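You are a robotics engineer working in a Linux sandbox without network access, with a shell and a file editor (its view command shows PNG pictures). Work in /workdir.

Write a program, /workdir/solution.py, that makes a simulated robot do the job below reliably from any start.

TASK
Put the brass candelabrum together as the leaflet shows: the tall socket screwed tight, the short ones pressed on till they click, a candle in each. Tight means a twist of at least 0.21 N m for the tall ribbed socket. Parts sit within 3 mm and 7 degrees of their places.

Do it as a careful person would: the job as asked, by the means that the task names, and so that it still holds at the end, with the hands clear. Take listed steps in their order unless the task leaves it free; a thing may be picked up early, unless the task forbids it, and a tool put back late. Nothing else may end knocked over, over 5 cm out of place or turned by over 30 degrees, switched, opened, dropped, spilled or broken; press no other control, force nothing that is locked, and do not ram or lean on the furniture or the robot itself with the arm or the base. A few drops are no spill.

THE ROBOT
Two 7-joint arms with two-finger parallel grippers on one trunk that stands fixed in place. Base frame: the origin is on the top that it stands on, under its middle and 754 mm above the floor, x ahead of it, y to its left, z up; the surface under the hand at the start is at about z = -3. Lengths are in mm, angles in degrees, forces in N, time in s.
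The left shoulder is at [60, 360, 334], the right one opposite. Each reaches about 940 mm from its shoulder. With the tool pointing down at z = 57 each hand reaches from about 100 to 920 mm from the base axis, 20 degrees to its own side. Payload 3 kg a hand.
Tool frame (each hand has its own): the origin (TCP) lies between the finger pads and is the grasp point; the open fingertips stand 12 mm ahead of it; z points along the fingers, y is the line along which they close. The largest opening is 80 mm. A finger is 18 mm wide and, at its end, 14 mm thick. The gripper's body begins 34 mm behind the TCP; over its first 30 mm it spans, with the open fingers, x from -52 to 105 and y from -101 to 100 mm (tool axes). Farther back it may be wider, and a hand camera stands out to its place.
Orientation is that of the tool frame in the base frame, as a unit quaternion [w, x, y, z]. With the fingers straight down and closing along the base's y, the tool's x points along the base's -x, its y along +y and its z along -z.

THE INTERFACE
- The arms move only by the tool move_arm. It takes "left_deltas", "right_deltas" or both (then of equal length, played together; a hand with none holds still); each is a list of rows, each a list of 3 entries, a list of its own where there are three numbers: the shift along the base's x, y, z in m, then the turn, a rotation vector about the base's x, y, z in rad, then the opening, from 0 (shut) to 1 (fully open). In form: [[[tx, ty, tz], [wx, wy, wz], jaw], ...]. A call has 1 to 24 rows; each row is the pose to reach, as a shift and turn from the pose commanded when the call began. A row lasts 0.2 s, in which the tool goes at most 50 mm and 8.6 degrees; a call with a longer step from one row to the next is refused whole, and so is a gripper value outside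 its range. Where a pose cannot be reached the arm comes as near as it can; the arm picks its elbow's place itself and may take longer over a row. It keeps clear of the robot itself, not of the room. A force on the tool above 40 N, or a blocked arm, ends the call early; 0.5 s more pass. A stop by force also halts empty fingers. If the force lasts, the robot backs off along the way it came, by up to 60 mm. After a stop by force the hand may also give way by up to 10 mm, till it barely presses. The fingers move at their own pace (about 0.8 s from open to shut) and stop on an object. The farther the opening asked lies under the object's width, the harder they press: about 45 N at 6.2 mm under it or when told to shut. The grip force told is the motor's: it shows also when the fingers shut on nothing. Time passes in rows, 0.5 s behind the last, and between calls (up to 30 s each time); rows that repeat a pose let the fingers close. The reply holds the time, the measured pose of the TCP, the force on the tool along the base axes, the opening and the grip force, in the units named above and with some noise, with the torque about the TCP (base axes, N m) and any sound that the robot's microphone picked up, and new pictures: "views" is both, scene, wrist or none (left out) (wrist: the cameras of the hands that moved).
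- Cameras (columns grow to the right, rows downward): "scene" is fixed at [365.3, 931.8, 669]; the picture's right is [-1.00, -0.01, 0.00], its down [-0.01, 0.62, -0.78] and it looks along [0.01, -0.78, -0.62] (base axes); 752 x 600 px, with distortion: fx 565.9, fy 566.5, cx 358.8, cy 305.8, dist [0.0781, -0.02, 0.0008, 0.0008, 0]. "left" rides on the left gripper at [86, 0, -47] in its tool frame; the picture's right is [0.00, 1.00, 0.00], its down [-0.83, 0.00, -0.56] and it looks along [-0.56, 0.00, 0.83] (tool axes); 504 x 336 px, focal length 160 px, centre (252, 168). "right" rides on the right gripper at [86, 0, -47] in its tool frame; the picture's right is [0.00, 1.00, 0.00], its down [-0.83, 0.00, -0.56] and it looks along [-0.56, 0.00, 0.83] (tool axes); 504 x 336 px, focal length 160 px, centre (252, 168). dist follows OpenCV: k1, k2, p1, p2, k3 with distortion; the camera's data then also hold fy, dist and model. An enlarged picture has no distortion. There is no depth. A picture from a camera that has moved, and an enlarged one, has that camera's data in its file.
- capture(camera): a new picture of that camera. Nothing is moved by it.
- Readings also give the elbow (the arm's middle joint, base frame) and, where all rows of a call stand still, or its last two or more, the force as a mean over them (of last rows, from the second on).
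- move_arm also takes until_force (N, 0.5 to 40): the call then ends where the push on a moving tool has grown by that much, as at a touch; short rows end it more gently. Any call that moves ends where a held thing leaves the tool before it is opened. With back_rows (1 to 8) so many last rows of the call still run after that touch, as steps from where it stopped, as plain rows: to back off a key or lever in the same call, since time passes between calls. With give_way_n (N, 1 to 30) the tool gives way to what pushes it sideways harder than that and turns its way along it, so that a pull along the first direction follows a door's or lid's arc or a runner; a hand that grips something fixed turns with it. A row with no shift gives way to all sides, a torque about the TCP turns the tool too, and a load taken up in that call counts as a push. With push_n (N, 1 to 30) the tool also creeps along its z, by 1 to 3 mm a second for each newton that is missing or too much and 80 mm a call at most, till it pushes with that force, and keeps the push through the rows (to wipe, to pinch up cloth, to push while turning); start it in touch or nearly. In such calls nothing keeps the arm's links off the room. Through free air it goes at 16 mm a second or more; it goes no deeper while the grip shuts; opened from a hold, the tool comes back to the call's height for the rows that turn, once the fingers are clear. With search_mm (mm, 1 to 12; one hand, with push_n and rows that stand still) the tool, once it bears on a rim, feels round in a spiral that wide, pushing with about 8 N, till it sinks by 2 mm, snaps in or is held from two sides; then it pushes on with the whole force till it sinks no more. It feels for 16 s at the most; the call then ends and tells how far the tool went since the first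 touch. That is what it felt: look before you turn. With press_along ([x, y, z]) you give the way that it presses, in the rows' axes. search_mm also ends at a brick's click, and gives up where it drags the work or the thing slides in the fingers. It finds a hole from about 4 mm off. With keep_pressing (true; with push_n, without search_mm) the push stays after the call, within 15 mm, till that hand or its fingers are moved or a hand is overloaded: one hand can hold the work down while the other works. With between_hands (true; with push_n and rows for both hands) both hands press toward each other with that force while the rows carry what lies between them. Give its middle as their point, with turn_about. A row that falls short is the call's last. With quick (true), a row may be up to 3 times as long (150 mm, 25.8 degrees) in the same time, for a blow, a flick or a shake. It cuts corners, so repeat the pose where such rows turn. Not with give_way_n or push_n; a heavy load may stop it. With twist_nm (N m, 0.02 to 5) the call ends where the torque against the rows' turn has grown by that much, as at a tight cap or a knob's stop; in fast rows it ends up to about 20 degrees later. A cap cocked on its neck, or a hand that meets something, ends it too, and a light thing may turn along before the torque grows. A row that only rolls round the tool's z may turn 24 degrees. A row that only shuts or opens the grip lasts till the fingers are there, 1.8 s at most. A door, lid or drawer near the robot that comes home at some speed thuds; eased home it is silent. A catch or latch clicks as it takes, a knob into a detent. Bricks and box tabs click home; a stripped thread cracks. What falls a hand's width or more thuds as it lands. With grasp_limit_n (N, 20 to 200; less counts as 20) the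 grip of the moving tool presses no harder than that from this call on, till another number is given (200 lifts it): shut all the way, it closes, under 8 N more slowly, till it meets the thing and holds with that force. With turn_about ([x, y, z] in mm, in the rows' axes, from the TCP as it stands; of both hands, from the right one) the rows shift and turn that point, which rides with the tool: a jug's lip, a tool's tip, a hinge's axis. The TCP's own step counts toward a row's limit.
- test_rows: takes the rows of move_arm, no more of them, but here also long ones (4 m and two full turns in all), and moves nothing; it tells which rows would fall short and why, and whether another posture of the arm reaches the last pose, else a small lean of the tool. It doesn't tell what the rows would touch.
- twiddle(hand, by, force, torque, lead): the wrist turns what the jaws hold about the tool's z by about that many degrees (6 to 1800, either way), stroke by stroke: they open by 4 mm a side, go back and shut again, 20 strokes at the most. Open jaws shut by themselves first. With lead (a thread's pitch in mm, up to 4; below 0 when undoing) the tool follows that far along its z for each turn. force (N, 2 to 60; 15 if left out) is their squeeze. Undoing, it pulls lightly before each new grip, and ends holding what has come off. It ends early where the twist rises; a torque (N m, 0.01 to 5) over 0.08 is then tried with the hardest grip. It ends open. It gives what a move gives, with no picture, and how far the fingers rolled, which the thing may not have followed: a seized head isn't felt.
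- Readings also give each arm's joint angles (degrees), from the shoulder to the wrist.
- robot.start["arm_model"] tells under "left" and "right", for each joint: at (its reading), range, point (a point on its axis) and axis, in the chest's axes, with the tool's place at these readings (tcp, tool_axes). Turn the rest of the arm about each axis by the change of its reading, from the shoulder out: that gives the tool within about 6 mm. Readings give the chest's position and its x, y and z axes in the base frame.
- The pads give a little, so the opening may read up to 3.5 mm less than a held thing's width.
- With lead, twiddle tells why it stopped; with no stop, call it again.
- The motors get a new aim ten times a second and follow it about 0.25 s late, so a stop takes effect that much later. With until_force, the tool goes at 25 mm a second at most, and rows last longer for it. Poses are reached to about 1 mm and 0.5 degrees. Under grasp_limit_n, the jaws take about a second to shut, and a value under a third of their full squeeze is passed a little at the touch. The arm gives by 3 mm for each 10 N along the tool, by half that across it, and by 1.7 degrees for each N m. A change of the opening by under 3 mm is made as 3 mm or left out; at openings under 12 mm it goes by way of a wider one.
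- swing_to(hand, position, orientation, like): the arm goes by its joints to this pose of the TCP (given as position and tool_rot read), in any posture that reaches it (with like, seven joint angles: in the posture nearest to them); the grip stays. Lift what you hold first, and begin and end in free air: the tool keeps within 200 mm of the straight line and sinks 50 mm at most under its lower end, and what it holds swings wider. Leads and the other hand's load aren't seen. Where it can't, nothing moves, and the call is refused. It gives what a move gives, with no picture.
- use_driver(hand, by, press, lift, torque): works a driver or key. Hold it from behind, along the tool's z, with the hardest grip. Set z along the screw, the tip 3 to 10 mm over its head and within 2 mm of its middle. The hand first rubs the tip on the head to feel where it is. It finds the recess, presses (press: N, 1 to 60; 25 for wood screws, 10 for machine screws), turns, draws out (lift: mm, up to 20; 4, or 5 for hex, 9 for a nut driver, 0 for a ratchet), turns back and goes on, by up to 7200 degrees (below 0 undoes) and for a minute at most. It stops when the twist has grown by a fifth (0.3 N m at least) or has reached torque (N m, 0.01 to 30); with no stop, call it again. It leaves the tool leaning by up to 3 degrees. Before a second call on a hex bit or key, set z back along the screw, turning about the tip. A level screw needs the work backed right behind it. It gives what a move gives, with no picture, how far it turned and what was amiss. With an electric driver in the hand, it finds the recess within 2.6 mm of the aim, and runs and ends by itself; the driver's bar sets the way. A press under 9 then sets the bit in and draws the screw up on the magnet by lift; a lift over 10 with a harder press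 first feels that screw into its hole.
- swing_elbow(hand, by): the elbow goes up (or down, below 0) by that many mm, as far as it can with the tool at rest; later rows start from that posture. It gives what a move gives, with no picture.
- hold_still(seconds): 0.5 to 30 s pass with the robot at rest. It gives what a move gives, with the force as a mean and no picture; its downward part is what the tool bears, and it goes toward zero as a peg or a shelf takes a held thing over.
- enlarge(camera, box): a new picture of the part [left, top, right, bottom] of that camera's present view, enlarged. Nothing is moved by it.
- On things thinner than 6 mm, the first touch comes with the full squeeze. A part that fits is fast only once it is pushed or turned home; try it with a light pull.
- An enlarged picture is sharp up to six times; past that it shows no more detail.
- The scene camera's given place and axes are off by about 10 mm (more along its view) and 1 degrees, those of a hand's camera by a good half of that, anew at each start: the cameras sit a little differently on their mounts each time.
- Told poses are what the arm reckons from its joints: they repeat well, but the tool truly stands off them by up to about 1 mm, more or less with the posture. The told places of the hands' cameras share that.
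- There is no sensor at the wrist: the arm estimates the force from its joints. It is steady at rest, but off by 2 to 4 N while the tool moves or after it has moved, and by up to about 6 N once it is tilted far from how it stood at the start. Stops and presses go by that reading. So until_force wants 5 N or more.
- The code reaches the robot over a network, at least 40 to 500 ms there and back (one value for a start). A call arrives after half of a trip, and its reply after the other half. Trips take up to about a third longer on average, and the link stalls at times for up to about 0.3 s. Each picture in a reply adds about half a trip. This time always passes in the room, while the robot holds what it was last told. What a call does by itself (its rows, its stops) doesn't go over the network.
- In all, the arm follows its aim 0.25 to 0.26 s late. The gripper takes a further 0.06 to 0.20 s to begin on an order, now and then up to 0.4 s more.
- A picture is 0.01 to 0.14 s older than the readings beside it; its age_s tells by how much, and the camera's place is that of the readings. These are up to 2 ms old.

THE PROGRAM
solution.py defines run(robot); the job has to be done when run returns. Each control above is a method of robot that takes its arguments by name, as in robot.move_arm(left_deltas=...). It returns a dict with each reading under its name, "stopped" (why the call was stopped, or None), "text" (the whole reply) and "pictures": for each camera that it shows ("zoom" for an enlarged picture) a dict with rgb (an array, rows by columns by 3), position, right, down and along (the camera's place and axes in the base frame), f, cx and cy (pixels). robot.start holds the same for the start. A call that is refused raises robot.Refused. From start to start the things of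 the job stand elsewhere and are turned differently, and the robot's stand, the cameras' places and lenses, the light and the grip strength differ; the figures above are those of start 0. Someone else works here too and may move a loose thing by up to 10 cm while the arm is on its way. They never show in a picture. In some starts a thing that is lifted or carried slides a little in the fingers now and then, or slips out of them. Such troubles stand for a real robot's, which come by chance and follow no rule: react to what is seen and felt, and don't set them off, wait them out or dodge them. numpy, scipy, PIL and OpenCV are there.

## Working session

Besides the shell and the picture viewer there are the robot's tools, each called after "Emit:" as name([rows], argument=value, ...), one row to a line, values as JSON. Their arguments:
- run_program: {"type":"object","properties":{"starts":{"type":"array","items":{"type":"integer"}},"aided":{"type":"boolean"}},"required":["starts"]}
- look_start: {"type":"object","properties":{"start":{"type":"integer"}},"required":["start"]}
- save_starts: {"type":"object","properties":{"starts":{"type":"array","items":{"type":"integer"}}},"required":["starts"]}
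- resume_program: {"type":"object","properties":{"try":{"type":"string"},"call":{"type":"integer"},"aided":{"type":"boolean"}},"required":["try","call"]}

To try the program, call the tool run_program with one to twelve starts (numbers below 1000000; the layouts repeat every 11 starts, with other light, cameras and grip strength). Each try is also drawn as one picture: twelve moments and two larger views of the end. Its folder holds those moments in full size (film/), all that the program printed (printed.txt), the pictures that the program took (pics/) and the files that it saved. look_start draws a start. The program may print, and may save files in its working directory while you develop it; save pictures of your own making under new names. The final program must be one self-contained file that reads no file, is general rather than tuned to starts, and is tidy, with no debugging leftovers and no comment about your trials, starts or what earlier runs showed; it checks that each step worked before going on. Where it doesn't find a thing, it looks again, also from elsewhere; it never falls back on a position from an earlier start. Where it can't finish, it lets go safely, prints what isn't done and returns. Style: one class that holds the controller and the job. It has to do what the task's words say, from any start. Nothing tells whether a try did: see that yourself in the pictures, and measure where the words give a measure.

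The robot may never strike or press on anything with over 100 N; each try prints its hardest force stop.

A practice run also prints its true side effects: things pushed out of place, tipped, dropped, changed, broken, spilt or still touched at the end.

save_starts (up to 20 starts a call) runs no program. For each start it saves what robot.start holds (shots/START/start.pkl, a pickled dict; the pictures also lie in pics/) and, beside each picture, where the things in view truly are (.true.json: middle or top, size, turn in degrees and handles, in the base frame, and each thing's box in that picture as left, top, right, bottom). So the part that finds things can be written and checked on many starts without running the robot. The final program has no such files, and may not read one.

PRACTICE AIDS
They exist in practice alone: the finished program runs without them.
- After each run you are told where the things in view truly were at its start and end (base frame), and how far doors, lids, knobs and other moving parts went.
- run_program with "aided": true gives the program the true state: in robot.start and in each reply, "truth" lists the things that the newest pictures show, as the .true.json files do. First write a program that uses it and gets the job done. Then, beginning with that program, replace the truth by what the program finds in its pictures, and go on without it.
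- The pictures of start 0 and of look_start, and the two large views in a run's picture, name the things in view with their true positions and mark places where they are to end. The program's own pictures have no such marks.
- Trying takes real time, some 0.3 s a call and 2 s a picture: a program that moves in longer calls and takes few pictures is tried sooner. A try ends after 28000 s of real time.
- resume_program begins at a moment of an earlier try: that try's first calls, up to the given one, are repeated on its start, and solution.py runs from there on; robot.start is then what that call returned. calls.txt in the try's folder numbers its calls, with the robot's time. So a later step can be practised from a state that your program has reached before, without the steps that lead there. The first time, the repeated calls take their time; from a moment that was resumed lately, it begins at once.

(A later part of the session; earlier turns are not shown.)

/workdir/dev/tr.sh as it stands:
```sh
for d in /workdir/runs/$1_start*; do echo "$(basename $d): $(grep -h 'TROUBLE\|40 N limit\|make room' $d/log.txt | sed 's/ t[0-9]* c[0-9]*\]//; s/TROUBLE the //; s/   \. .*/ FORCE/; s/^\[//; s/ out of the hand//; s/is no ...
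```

Emit:
run_program(starts=[22,23,24,25,26,28,30,31,32,38,40])

```text
start 22: the program ran to its end; ended at 1955 s after 1245 calls; force stops 0; side effects: none; picture: runs/027_start22/film.png
truly, at the start (base frame, mm): candelabrum foot middle [377.0, 104.0, 80.0], turned -19.0 degrees; tall column middle [331.0, 477.0, 37.0], turned -99.0 degrees; brass ball middle [259.0, 553.0, 7.0], turned -135.0 degrees; curved arm middle [449.0, 358.0, 17.0], turned -99.0 degrees; curved arm middle [388.0, 367.0, 17.0], turned -99.0 degrees; drip pan middle [232.0, 289.0, 7.0], turned 140.0 degrees; short candle middle [381.0, -103.0, 52.0], turned -100.0 degrees; drip pan middle [323.0, 403.0, 7.0], turned -89.0 degrees; short candle middle [372.0, -154.0, 52.0], turned -100.0 degrees; drip pan middle [250.0, 378.0, 7.0], turned -99.0 degrees; short candle middle [363.0, -206.0, 52.0], turned -100.0 degrees; drip pan middle [306.0, 250.0, 7.0], turned -82.0 degrees; short candle middle [354.0, -257.0, 52.0], turned -100.0 degrees; drip pan middle [147.0, -272.0, 7.0], turned -179.0 degrees; short candle middle [345.0, -308.0, 52.0], turned -100.0 degrees; tall ribbed socket middle [316.0, -152.0, 19.0], turned -151.0 degrees
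truly, at the end (base frame, mm): candelabrum foot middle [377.0, 104.0, 80.0], turned -19.0 degrees; tall column middle [378.0, 104.0, 57.0], turned -163.0 degrees; curved arm middle [377.0, 104.0, 123.0], turned -109.0 degrees; curved arm middle [377.0, 104.0, 107.0], turned 161.0 degrees; drip pan middle [282.0, 137.0, 113.0], turned 62.0 degrees; short candle middle [283.0, 136.0, 177.0], turned -109.0 degrees; drip pan middle [472.0, 71.0, 113.0], turned -78.0 degrees; short candle middle [345.0, 10.0, 193.0], turned -94.0 degrees; drip pan middle [345.0, 9.0, 129.0], turned -132.0 degrees; short candle middle [472.0, 72.0, 177.0], turned -34.0 degrees; drip pan middle [377.0, 104.0, 159.0], turned -116.0 degrees; short candle middle [410.0, 199.0, 193.0], turned -93.0 degrees; drip pan middle [410.0, 198.0, 129.0], turned 23.0 degrees; short candle middle [377.0, 104.0, 239.0], turned -20.0 degrees; tall ribbed socket middle [377.0, 104.0, 185.0], turned -2.0 degrees; short socket middle [345.0, 9.0, 147.0], turned -73.0 degrees

start 23: the program ran to its end; ended at 2265 s after 1521 calls; force stops 0; side effects: none; picture: runs/027_start23/film.png
truly, at the start (base frame, mm): candelabrum foot middle [217.0, 102.0, 79.0], turned -35.0 degrees; tall column middle [321.0, 506.0, 37.0], turned -99.0 degrees; brass ball middle [221.0, 529.0, 17.0], turned -105.0 degrees; curved arm middle [439.0, 387.0, 17.0], turned -99.0 degrees; curved arm middle [378.0, 396.0, 17.0], turned -99.0 degrees; drip pan middle [315.0, 432.0, 6.0], turned -99.0 degrees; short candle middle [371.0, -75.0, 52.0], turned -98.0 degrees; drip pan middle [303.0, 358.0, 6.0], turned -99.0 degrees; short candle middle [364.0, -126.0, 52.0], turned -98.0 degrees; drip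 pan middle [199.0, 437.0, 5.0], turned -33.0 degrees; short candle middle [357.0, -178.0, 52.0], turned -98.0 degrees; drip pan middle [202.0, 342.0, 6.0], turned 159.0 degrees; short candle middle [350.0, -229.0, 52.0], turned -98.0 degrees; drip pan middle [175.0, -181.0, 6.0], turned -61.0 degrees; short candle middle [343.0, -281.0, 52.0], turned -98.0 degrees; tall ribbed socket middle [424.0, -234.0, 8.0], turned -1.0 degrees
truly, at the end (base frame, mm): candelabrum foot middle [217.0, 102.0, 79.0], turned -35.0 degrees; tall column middle [218.0, 103.0, 57.0], turned -180.0 degrees; brass ball middle [217.0, 103.0, 139.0], turned 131.0 degrees; curved arm middle [217.0, 102.0, 107.0], turned -35.0 degrees; curved arm middle [217.0, 102.0, 123.0], turned -127.0 degrees; drip pan middle [135.0, 160.0, 112.0], turned -45.0 degrees; short candle middle [371.0, -75.0, 52.0], turned -98.0 degrees; drip pan middle [217.0, 102.0, 158.0], turned -38.0 degrees; short candle middle [364.0, -126.0, 52.0], turned -98.0 degrees; drip pan middle [158.0, 22.0, 128.0], turned 174.0 degrees; short candle middle [357.0, -178.0, 52.0], turned -98.0 degrees; drip pan middle [277.0, 182.0, 128.0], turned 141.0 degrees; short candle middle [420.0, 284.0, 52.0], turned -46.0 degrees; drip pan middle [299.0, 45.0, 112.0], turned -66.0 degrees; short candle middle [343.0, -281.0, 52.0], turned -98.0 degrees; tall ribbed socket middle [217.0, 102.0, 185.0], turned 116.0 degrees
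Not finished: no short socket can be grasped. Not in place: 1 x short socket, 5 x candle.

start 24: the program ran to its end; ended at 2779 s after 2310 calls; force stops 3, the hardest at 48 N; side effects: none; picture: runs/027_start24/film.png
truly, at the start (base frame, mm): candelabrum foot middle [226.0, -7.0, 87.0], turned 156.0 degrees; tall column middle [311.0, 377.0, 44.0], turned -95.0 degrees; brass ball middle [218.0, 454.0, 17.0], turned 176.0 degrees; curved arm middle [437.0, 266.0, 24.0], turned -95.0 degrees; curved arm middle [375.0, 271.0, 24.0], turned -95.0 degrees; drip pan middle [204.0, 222.0, 14.0], turned -122.0 degrees; short candle middle [393.0, -198.0, 59.0], turned -95.0 degrees; drip pan middle [303.0, 227.0, 14.0], turned -95.0 degrees; short candle middle [388.0, -250.0, 59.0], turned -95.0 degrees; drip pan middle [232.0, 363.0, 14.0], turned 169.0 degrees; short candle middle [384.0, -302.0, 59.0], turned -95.0 degrees; drip pan middle [278.0, 137.0, 11.0], turned -147.0 degrees; short candle middle [379.0, -354.0, 59.0], turned -95.0 degrees; drip pan middle [193.0, -250.0, 14.0], turned 73.0 degrees; short candle middle [375.0, -406.0, 59.0], turned -95.0 degrees; tall ribbed socket middle [328.0, -212.0, 26.0], turned -173.0 degrees
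truly, at the end (base frame, mm): candelabrum foot middle [218.0, 2.0, 87.0], turned 154.0 degrees; tall column middle [218.0, 2.0, 64.0], turned -34.0 degrees; brass ball middle [218.0, 1.0, 146.0], turned 61.0 degrees; curved arm middle [218.0, 1.0, 130.0], turned -115.0 degrees; curved arm middle [218.0, 2.0, 114.0], turned -25.0 degrees; drip pan middle [218.0, 1.0, 166.0], turned 33.0 degrees; short candle middle [393.0, -198.0, 59.0], turned -95.0 degrees; drip pan middle [303.0, 227.0, 14.0], turned -95.0 degrees; short candle middle [388.0, -250.0, 59.0], turned -95.0 degrees; drip pan middle [232.0, 363.0, 14.0], turned 169.0 degrees; short candle middle [384.0, -302.0, 59.0], turned -95.0 degrees; drip pan middle [278.0, 137.0, 11.0], turned -147.0 degrees; short candle middle [379.0, -354.0, 59.0], turned -95.0 degrees; drip pan middle [193.0, -250.0, 14.0], turned 73.0 degrees; short candle middle [375.0, -406.0, 59.0], turned -95.0 degrees; tall ribbed socket middle [218.0, 2.0, 194.0], turned 36.0 degrees
Not finished: no tall socket is in sight. Not in place: 4 x pan, 1 x tall socket, 4 x short socket, 5 x candle.

start 25: the program ran to its end; ended at 2350 s after 1557 calls; force stops 1, the hardest at 49 N; side effects: none; picture: runs/027_start25/film.png
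truly, at the start (base frame, mm): candelabrum foot middle [296.0, 114.0, 78.0], turned -159.0 degrees; tall column middle [262.0, 520.0, 36.0], turned 156.0 degrees; brass ball middle [151.0, 545.0, 6.0], turned -168.0 degrees; curved arm middle [419.0, 389.0, 15.0], turned -91.0 degrees; curved arm middle [357.0, 390.0, 15.0], turned -91.0 degrees; drip pan middle [290.0, 416.0, 5.0], turned -91.0 degrees; short candle middle [409.0, -76.0, 51.0], turned -91.0 degrees; drip pan middle [289.0, 341.0, 5.0], turned -91.0 degrees; short candle middle [409.0, -128.0, 51.0], turned -91.0 degrees; drip pan middle [208.0, 406.0, 5.0], turned -90.0 degrees; short candle middle [408.0, -180.0, 51.0], turned -91.0 degrees; drip pan middle [270.0, 259.0, 5.0], turned -5.0 degrees; short candle middle [407.0, -232.0, 51.0], turned -91.0 degrees; drip pan middle [185.0, -103.0, 5.0], turned 39.0 degrees; short candle middle [407.0, -284.0, 51.0], turned -91.0 degrees; tall ribbed socket middle [345.0, -65.0, 17.0], turned 104.0 degrees
truly, at the end (base frame, mm): candelabrum foot middle [297.0, 114.0, 78.0], turned -159.0 degrees; tall column middle [296.0, 114.0, 56.0], turned 40.0 degrees; curved arm middle [296.0, 114.0, 121.0], turned -69.0 degrees; curved arm middle [296.0, 115.0, 105.0], turned -159.0 degrees; short candle middle [241.0, -157.0, 57.0], turned -15.0 degrees; short candle middle [279.0, -152.0, 51.0], turned -6.0 degrees; drip pan middle [261.0, 208.0, 127.0], turned -9.0 degrees; short candle middle [15.0, -224.0, 1.0], turned -142.0 degrees; short candle middle [419.0, 326.0, 51.0], turned -30.0 degrees; drip pan middle [390.0, 151.0, 111.0], turned 90.0 degrees; tall ribbed socket middle [297.0, 114.0, 183.0], turned -34.0 degrees; short socket middle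 [390.0, 151.0, 130.0], turned 17.0 degrees; spray bottle middle [394.0, -590.0, 125.0], turned -28.0 degrees
Not finished: no short socket can be grasped. Not in place: 1 x short socket, 5 x candle.

start 26: the program ran to its end; ended at 2542 s after 1373 calls; force stops 0; side effects: none; picture: runs/027_start26/film.png
truly, at the start (base frame, mm): candelabrum foot middle [238.0, 105.0, 86.0], turned -3.0 degrees; tall column middle [217.0, 555.0, 33.0], turned 132.0 degrees; brass ball middle [205.0, 498.0, 23.0], turned -90.0 degrees; curved arm middle [411.0, 399.0, 23.0], turned -90.0 degrees; curved arm middle [349.0, 399.0, 23.0], turned -90.0 degrees; drip pan middle [281.0, 423.0, 13.0], turned -90.0 degrees; short candle middle [433.0, -64.0, 58.0], turned -90.0 degrees; drip pan middle [280.0, 307.0, 13.0], turned 74.0 degrees; short candle middle [433.0, -116.0, 58.0], turned -90.0 degrees; drip pan middle [162.0, 430.0, 10.0], turned 140.0 degrees; short candle middle [433.0, -168.0, 58.0], turned -90.0 degrees; drip pan middle [208.0, 326.0, 13.0], turned 60.0 degrees; short candle middle [432.0, -220.0, 58.0], turned -90.0 degrees; drip pan middle [127.0, -172.0, 3.0], turned -15.0 degrees; short candle middle [432.0, -272.0, 58.0], turned -90.0 degrees; tall ribbed socket middle [372.0, -46.0, 25.0], turned 145.0 degrees
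truly, at the end (base frame, mm): candelabrum foot middle [238.0, 106.0, 86.0], turned -3.0 degrees; tall column middle [238.0, 105.0, 63.0], turned 84.0 degrees; curved arm middle [238.0, 105.0, 113.0], turned -3.0 degrees; curved arm middle [238.0, 106.0, 129.0], turned 86.0 degrees; drip pan middle [232.0, 6.0, 135.0], turned 26.0 degrees; short candle middle [140.0, 110.0, 184.0], turned -4.0 degrees; drip pan middle [238.0, 105.0, 165.0], turned 116.0 degrees; short candle middle [338.0, 99.0, 183.0], turned -123.0 degrees; drip pan middle [245.0, 205.0, 135.0], turned -154.0 degrees; short candle middle [232.0, 6.0, 199.0], turned -33.0 degrees; drip pan middle [338.0, 100.0, 119.0], turned 87.0 degrees; short candle middle [245.0, 205.0, 199.0], turned -50.0 degrees; drip pan middle [138.0, 112.0, 119.0], turned -137.0 degrees; short candle middle [238.0, 106.0, 245.0], turned -79.0 degrees; tall ribbed socket middle [238.0, 106.0, 191.0], turned 129.0 degrees; short socket middle [245.0, 205.0, 153.0], turned -162.0 degrees

start 28: the program ran to its end; ended at 1910 s after 1432 calls; force stops 0; side effects: none; picture: runs/027_start28/film.png
truly, at the start (base frame, mm): candelabrum foot middle [230.0, 119.0, 80.0], turned -118.0 degrees; brass ball middle [261.0, 482.0, 17.0], turned -38.0 degrees; curved arm middle [397.0, 392.0, 17.0], turned -89.0 degrees; curved arm middle [335.0, 391.0, 17.0], turned -89.0 degrees; drip pan middle [267.0, 415.0, 7.0], turned -89.0 degrees; short candle middle [397.0, -74.0, 52.0], turned -89.0 degrees; drip pan middle [267.0, 340.0, 7.0], turned -89.0 degrees; short candle middle [398.0, -126.0, 52.0], turned -89.0 degrees; drip pan middle [197.0, 379.0, 7.0], turned -89.0 degrees; short candle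 middle [399.0, -178.0, 52.0], turned -89.0 degrees; drip pan middle [174.0, 292.0, 7.0], turned -154.0 degrees; short candle middle [399.0, -230.0, 52.0], turned -89.0 degrees; drip pan middle [207.0, -91.0, 7.0], turned -89.0 degrees; short candle middle [400.0, -282.0, 52.0], turned -89.0 degrees; tall ribbed socket middle [268.0, -110.0, 19.0], turned 121.0 degrees; short socket middle [330.0, -142.0, 17.0], turned -125.0 degrees
truly, at the end (base frame, mm): candelabrum foot middle [228.0, 117.0, 80.0], turned -116.0 degrees; tall column middle [228.0, 117.0, 57.0], turned 37.0 degrees; brass ball middle [227.0, 118.0, 139.0], turned -139.0 degrees; curved arm middle [228.0, 117.0, 123.0], turned -116.0 degrees; curved arm middle [228.0, 117.0, 107.0], turned -26.0 degrees; drip pan middle [184.0, 28.0, 129.0], turned -25.0 degrees; short candle middle [397.0, -74.0, 52.0], turned -89.0 degrees; drip pan middle [228.0, 117.0, 159.0], turned -40.0 degrees; short candle middle [398.0, -126.0, 52.0], turned -89.0 degrees; drip pan middle [271.0, 207.0, 129.0], turned -100.0 degrees; short candle middle [399.0, -178.0, 52.0], turned -89.0 degrees; drip pan middle [317.0, 74.0, 113.0], turned 18.0 degrees; short candle middle [399.0, -230.0, 52.0], turned -89.0 degrees; drip pan middle [139.0, 161.0, 113.0], turned -145.0 degrees; short candle middle [400.0, -282.0, 52.0], turned -89.0 degrees; tall ribbed socket middle [228.0, 117.0, 185.0], turned -53.0 degrees
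Not finished: no short socket can be grasped. Not in place: 2 x short socket, 5 x candle.

start 30: the program ran to its end; ended at 2483 s after 1544 calls; force stops 0; side effects: none; picture: runs/027_start30/film.png
truly, at the start (base frame, mm): candelabrum foot middle [263.0, 109.0, 83.0], turned -109.0 degrees; tall column middle [262.0, 530.0, 40.0], turned 55.0 degrees; brass ball middle [202.0, 529.0, 20.0], turned -2.0 degrees; curved arm middle [422.0, 411.0, 20.0], turned -96.0 degrees; curved arm middle [360.0, 417.0, 20.0], turned -96.0 degrees; drip pan middle [295.0, 449.0, 10.0], turned -96.0 degrees; short candle middle [371.0, -52.0, 55.0], turned -96.0 degrees; drip pan middle [288.0, 374.0, 10.0], turned -96.0 degrees; short candle middle [366.0, -104.0, 55.0], turned -96.0 degrees; drip pan middle [189.0, 433.0, 10.0], turned -10.0 degrees; short candle middle [360.0, -156.0, 55.0], turned -96.0 degrees; drip pan middle [226.0, 291.0, 8.0], turned -50.0 degrees; short candle middle [355.0, -207.0, 55.0], turned -96.0 degrees; short candle middle [350.0, -259.0, 55.0], turned -96.0 degrees; tall ribbed socket middle [253.0, -68.0, 22.0], turned 89.0 degrees; short socket middle [310.0, -72.0, 20.0], turned -148.0 degrees
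truly, at the end (base frame, mm): candelabrum foot middle [263.0, 110.0, 83.0], turned -109.0 degrees; tall column middle [262.0, 109.0, 60.0], turned -11.0 degrees; brass ball middle [263.0, 109.0, 142.0], turned -113.0 degrees; curved arm middle [263.0, 110.0, 126.0], turned -110.0 degrees; curved arm middle [263.0, 110.0, 110.0], turned -20.0 degrees; drip pan middle [229.0, 16.0, 131.0], turned 4.0 degrees; short candle middle [169.0, 144.0, 180.0], turned -35.0 degrees; drip pan middle [357.0, 75.0, 115.0], turned -56.0 degrees; short candle middle [297.0, 203.0, 196.0], turned -110.0 degrees; drip pan middle [297.0, 204.0, 131.0], turned -16.0 degrees; short candle middle [229.0, 16.0, 196.0], turned -126.0 degrees; drip pan middle [170.0, 144.0, 115.0], turned -176.0 degrees; short candle middle [358.0, 75.0, 180.0], turned -80.0 degrees; drip pan middle [262.0, 110.0, 161.0], turned 55.0 degrees; short candle middle [263.0, 110.0, 242.0], turned -110.0 degrees; tall ribbed socket middle [263.0, 110.0, 188.0], turned -10.0 degrees

start 31: the program ran to its end; ended at 2403 s after 1723 calls; force stops 0; side effects: none; picture: runs/027_start31/film.png
truly, at the start (base frame, mm): candelabrum foot middle [379.0, 153.0, 80.0], turned 178.0 degrees; curved arm middle [435.0, 418.0, 18.0], turned -95.0 degrees; curved arm middle [373.0, 424.0, 18.0], turned -95.0 degrees; drip pan middle [314.0, 444.0, 7.0], turned -160.0 degrees; short candle middle [386.0, -46.0, 53.0], turned -95.0 degrees; drip pan middle [315.0, 371.0, 7.0], turned 78.0 degrees; short candle middle [381.0, -97.0, 53.0], turned -95.0 degrees; drip pan middle [219.0, 443.0, 7.0], turned 26.0 degrees; short candle middle [377.0, -149.0, 53.0], turned -95.0 degrees; drip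 pan middle [236.0, 333.0, 7.0], turned 142.0 degrees; short candle middle [372.0, -201.0, 53.0], turned -95.0 degrees; drip pan middle [254.0, -139.0, 7.0], turned -123.0 degrees; short candle middle [367.0, -253.0, 53.0], turned -95.0 degrees; tall ribbed socket middle [266.0, -9.0, 19.0], turned -154.0 degrees; short socket middle [321.0, -87.0, 18.0], turned -148.0 degrees; short socket middle [308.0, -209.0, 18.0], turned 152.0 degrees
truly, at the end (base frame, mm): candelabrum foot middle [376.0, 155.0, 80.0], turned -179.0 degrees; tall column middle [377.0, 154.0, 58.0], turned -42.0 degrees; brass ball middle [376.0, 155.0, 140.0], turned 165.0 degrees; curved arm middle [376.0, 155.0, 108.0], turned -179.0 degrees; curved arm middle [376.0, 155.0, 124.0], turned -89.0 degrees; drip pan middle [379.0, 55.0, 129.0], turned -124.0 degrees; short candle middle [276.0, 153.0, 178.0], turned -59.0 degrees; drip pan middle [276.0, 153.0, 113.0], turned 124.0 degrees; short candle middle [476.0, 157.0, 178.0], turned -44.0 degrees; drip pan middle [374.0, 255.0, 129.0], turned -136.0 degrees; short candle middle [374.0, 255.0, 194.0], turned -44.0 degrees; drip pan middle [477.0, 157.0, 113.0], turned 162.0 degrees; short candle middle [379.0, 55.0, 194.0], turned -105.0 degrees; drip pan middle [376.0, 155.0, 159.0], turned -17.0 degrees; short candle middle [376.0, 155.0, 240.0], turned -120.0 degrees; tall ribbed socket middle [376.0, 155.0, 186.0], turned -4.0 degrees

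start 32: the program ran to its end; ended at 2201 s after 1416 calls; force stops 0; side effects: none; picture: runs/027_start32/film.png
truly, at the start (base frame, mm): candelabrum foot middle [261.0, 118.0, 84.0], turned 51.0 degrees; tall column middle [250.0, 626.0, 13.0], turned -28.0 degrees; brass ball middle [265.0, 515.0, 21.0], turned -104.0 degrees; curved arm middle [440.0, 369.0, 21.0], turned -104.0 degrees; curved arm middle [380.0, 384.0, 21.0], turned -104.0 degrees; drip pan middle [320.0, 424.0, 11.0], turned -104.0 degrees; short candle middle [323.0, -82.0, 56.0], turned -104.0 degrees; drip pan middle [309.0, 337.0, 11.0], turned -171.0 degrees; short candle middle [310.0, -133.0, 56.0], turned -104.0 degrees; drip pan middle [243.0, 451.0, 11.0], turned 39.0 degrees; short candle middle [298.0, -183.0, 56.0], turned -104.0 degrees; drip pan middle [193.0, 362.0, 11.0], turned 15.0 degrees; short candle middle [285.0, -234.0, 56.0], turned -104.0 degrees; drip pan middle [97.0, -66.0, 11.0], turned -85.0 degrees; short candle middle [273.0, -284.0, 56.0], turned -104.0 degrees; tall ribbed socket middle [272.0, -86.0, 23.0], turned -85.0 degrees
truly, at the end (base frame, mm): candelabrum foot middle [261.0, 119.0, 84.0], turned 51.0 degrees; tall column middle [261.0, 119.0, 61.0], turned 123.0 degrees; brass ball middle [261.0, 119.0, 143.0], turned 142.0 degrees; curved arm middle [261.0, 119.0, 111.0], turned -39.0 degrees; curved arm middle [261.0, 119.0, 127.0], turned -131.0 degrees; drip pan middle [340.0, 56.0, 117.0], turned -53.0 degrees; short candle middle [184.0, 181.0, 181.0], turned -99.0 degrees; drip pan middle [262.0, 119.0, 163.0], turned -124.0 degrees; short candle middle [327.0, 194.0, 197.0], turned -41.0 degrees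; drip pan middle [196.0, 43.0, 133.0], turned -92.0 degrees; short candle middle [195.0, 43.0, 197.0], turned -41.0 degrees; drip pan middle [327.0, 194.0, 133.0], turned -12.0 degrees; short candle middle [339.0, 56.0, 181.0], turned -84.0 degrees; drip pan middle [184.0, 181.0, 117.0], turned -49.0 degrees; short candle middle [261.0, 119.0, 243.0], turned -144.0 degrees; tall ribbed socket middle [261.0, 119.0, 189.0], turned 42.0 degrees

start 38: the program ran to its end; ended at 2199 s after 1397 calls; force stops 0; side effects: none; picture: runs/027_start38/film.png
truly, at the start (base frame, mm): candelabrum foot middle [365.0, 78.0, 87.0], turned 157.0 degrees; brass ball middle [328.0, 565.0, 17.0], turned -15.0 degrees; curved arm middle [477.0, 358.0, 24.0], turned -102.0 degrees; curved arm middle [398.0, 305.0, 24.0], turned 80.0 degrees; drip pan middle [428.0, 506.0, 14.0], turned -110.0 degrees; short candle middle [374.0, -86.0, 59.0], turned -102.0 degrees; drip pan middle [339.0, 337.0, 14.0], turned -102.0 degrees; short candle middle [363.0, -137.0, 59.0], turned -102.0 degrees; drip pan middle [269.0, 441.0, 14.0], turned 44.0 degrees; short candle middle [352.0, -188.0, 59.0], turned -102.0 degrees; drip pan middle [263.0, 359.0, 14.0], turned 39.0 degrees; short candle middle [342.0, -238.0, 59.0], turned -102.0 degrees; drip pan middle [95.0, -85.0, 4.0], turned 19.0 degrees; short candle middle [331.0, -289.0, 59.0], turned -102.0 degrees; tall ribbed socket middle [248.0, -84.0, 26.0], turned 166.0 degrees; short socket middle [273.0, -195.0, 24.0], turned -86.0 degrees
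truly, at the end (base frame, mm): candelabrum foot middle [274.0, 90.0, 87.0], turned 158.0 degrees; tall column middle [275.0, 89.0, 64.0], turned 73.0 degrees; brass ball middle [274.0, 89.0, 146.0], turned -103.0 degrees; curved arm middle [275.0, 90.0, 130.0], turned 68.0 degrees; curved arm middle [275.0, 90.0, 114.0], turned 157.0 degrees; drip pan middle [367.0, 51.0, 120.0], turned 153.0 degrees; short candle middle [183.0, 128.0, 185.0], turned -38.0 degrees; drip pan middle [275.0, 90.0, 166.0], turned -20.0 degrees; short candle middle [313.0, 182.0, 200.0], turned -22.0 degrees; drip pan middle [313.0, 181.0, 136.0], turned 96.0 degrees; short candle middle [368.0, 51.0, 185.0], turned -98.0 degrees; drip pan middle [182.0, 128.0, 120.0], turned -69.0 degrees; short candle middle [237.0, -3.0, 200.0], turned -113.0 degrees; drip pan middle [236.0, -2.0, 136.0], turned -33.0 degrees; short candle middle [274.0, 90.0, 246.0], turned -22.0 degrees; tall ribbed socket middle [274.0, 90.0, 192.0], turned -8.0 degrees

start 40: the program ran to its end; ended at 2132 s after 1532 calls; force stops 0; side effects: none; picture: runs/027_start40/film.png
truly, at the start (base frame, mm): candelabrum foot middle [250.0, 138.0, 83.0], turned 114.0 degrees; brass ball middle [124.0, 507.0, 12.0], turned 19.0 degrees; curved arm middle [380.0, 406.0, 20.0], turned -91.0 degrees; curved arm middle [314.0, 365.0, 20.0], turned -97.0 degrees; short candle middle [371.0, -60.0, 55.0], turned -91.0 degrees; drip pan middle [224.0, 364.0, 10.0], turned 86.0 degrees; short candle middle [370.0, -112.0, 55.0], turned -91.0 degrees; drip pan middle [158.0, 426.0, 10.0], turned -176.0 degrees; short candle middle [370.0, -164.0, 55.0], turned -91.0 degrees; drip pan middle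 [169.0, 296.0, 10.0], turned 149.0 degrees; short candle middle [369.0, -216.0, 55.0], turned -91.0 degrees; drip pan middle [129.0, -135.0, 8.0], turned -19.0 degrees; short candle middle [369.0, -268.0, 55.0], turned -91.0 degrees; tall ribbed socket middle [317.0, -83.0, 22.0], turned -106.0 degrees; short socket middle [275.0, -153.0, 25.0], turned -91.0 degrees; short socket middle [312.0, -232.0, 20.0], turned 99.0 degrees
truly, at the end (base frame, mm): candelabrum foot middle [248.0, 137.0, 83.0], turned 113.0 degrees; tall column middle [249.0, 137.0, 60.0], turned -124.0 degrees; brass ball middle [248.0, 138.0, 142.0], turned -33.0 degrees; curved arm middle [248.0, 137.0, 126.0], turned -66.0 degrees; curved arm middle [248.0, 137.0, 110.0], turned -157.0 degrees; drip pan middle [341.0, 176.0, 116.0], turned -144.0 degrees; short candle middle [370.0, -60.0, 55.0], turned -91.0 degrees; drip pan middle [156.0, 98.0, 116.0], turned -26.0 degrees; short candle middle [370.0, -112.0, 55.0], turned -91.0 degrees; drip pan middle [208.0, 228.0, 132.0], turned -138.0 degrees; short candle middle [369.0, -164.0, 55.0], turned -91.0 degrees; drip pan middle [288.0, 45.0, 132.0], turned -64.0 degrees; short candle middle [369.0, -216.0, 55.0], turned -91.0 degrees; drip pan middle [248.0, 138.0, 162.0], turned -38.0 degrees; short candle middle [368.0, -268.0, 55.0], turned -91.0 degrees; tall ribbed socket middle [248.0, 137.0, 188.0], turned -80.0 degrees
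Not finished: no short socket can be grasped. Not in place: 1 x short socket, 5 x candle.
```

```bash
cd /workdir && ls && wc -l src/*.py && sh dev/tr.sh 027 | head -150
```

```text
build.py
dev
mont.py
pics
runs
shots
solution.py
src
src_v17
start0
v
   93 src/a_head.py
  177 src/b_shapes.py
  207 src/c_vision.py
   87 src/d_arms.py
   82 src/e_job.py
  213 src/f_control.py
   51 src/g_seeing.py
   52 src/h_survey.py
  130 src/i_search.py
  257 src/j_hands.py
  330 src/k_job.py
 1679 total
027_start22: 310 tall socket gone;551 pan gone; end [1245 t1955 c213] 
027_start23: 265 pan slipped;354 TROUBLE there is no way to bring the pan to its place;689 pan gone;761 pan slipped;922 short socket gone;1175 TROUBLE no short socket can be grasped;1209 TROUBLE no short socket can be grasped;1268 TROUBLE no short socket can be grasped;1330 TROUBLE no short socket can be grasped;1365 TROUBLE no short socket can be grasped;1425 TROUBLE no short socket can be grasped;1459 TROUBLE no short socket can be grasped;1518 TROUBLE no short socket can be grasped; end [1521 t2265 c347] 
027_start24: 92 column gone;436 tall socket nosit;587 TROUBLE stopped in row 22 (right hand): the force on the tool passed its limit at 43 N (the readings are from after the stop); the commanded pose is now the measured one;830 TROUBLE stopped in row 13 (right hand): the force on the tool passed its limit at 40 N (the readings are from after the stop); the commanded pose is now the measured one;1194 TROUBLE no tall socket is in sight;1513 TROUBLE no tall socket is in sight;1828 TROUBLE no tall socket is in sight;1954 TROUBLE stopped in row 9 (right hand): the force on the tool passed its limit at 48 N (the end [2310 t2779 c381] 
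027_start25: 816 short socket gone;974 TROUBLE stopped in row 12 (left hand): the force on the tool passed its limit at 49 N (the readings are from after the stop); the commanded pose is now the measured one;975 short socket slipped;1276 TROUBLE no short socket can be grasped;1314 TROUBLE no short socket can be grasped;1375 TROUBLE no short socket can be grasped;1434 TROUBLE no short socket can be grasped;1492 TROUBLE no short socket can be grasped;1554 TROUBLE no short socket can be grasped; end [1557 t2350 c474] 
027_start26: 283 tall socket gone;419 pan gone;570 hand met something on its way;607 hand met something on its way;640 hand met something on its way;694 pan gone; end [1373 t2542 c282] 
027_start28: 139 make room pan [174.34 291.47   7.41] inf;679 short socket nosit;943 short socket gone;1053 TROUBLE no short socket can be grasped;1117 TROUBLE no short socket can be grasped;1177 TROUBLE no short socket can be grasped;1236 TROUBLE no short socket can be grasped;1295 TROUBLE no short socket can be grasped;1329 TROUBLE no short socket can be grasped;1390 TROUBLE no short socket can be grasped;1428 TROUBLE no short socket can be grasped; end [1432 t1910 c330] 
027_start30: 150 make room pan [226.61 289.66   8.99] inf;682 short socket gone;937 short socket gone; end [1544 t2483 c297] 
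027_start31: 125 column slipped;276 column slipped;881 short socket slipped;1098 arm fell short of its goal;1165 TROUBLE there is no way to bring the short socket to its place;1222 short socket gone;1350 short socket nosit; end [1723 t2403 c310] 
027_start32: 381 tall socket slipped;806 short socket gone;1018 short socket gone; end [1416 t2201 c261] 
027_start38: 90 foot gone;219 arm slipped;1026 short socket gone; end [1397 t2199 c252] 
027_start40: 471 pan gone;866 short socket nosit;1127 TROUBLE no short socket can be grasped;1189 TROUBLE no short socket can be grasped;1249 TROUBLE no short socket can be grasped;1310 TROUBLE no short socket can be grasped;1369 TROUBLE no short socket can be grasped;1431 TROUBLE no short socket can be grasped;1465 TROUBLE no short socket can be grasped;1529 TROUBLE no short socket can be grasped; end [1532 t2132 c304] 
```

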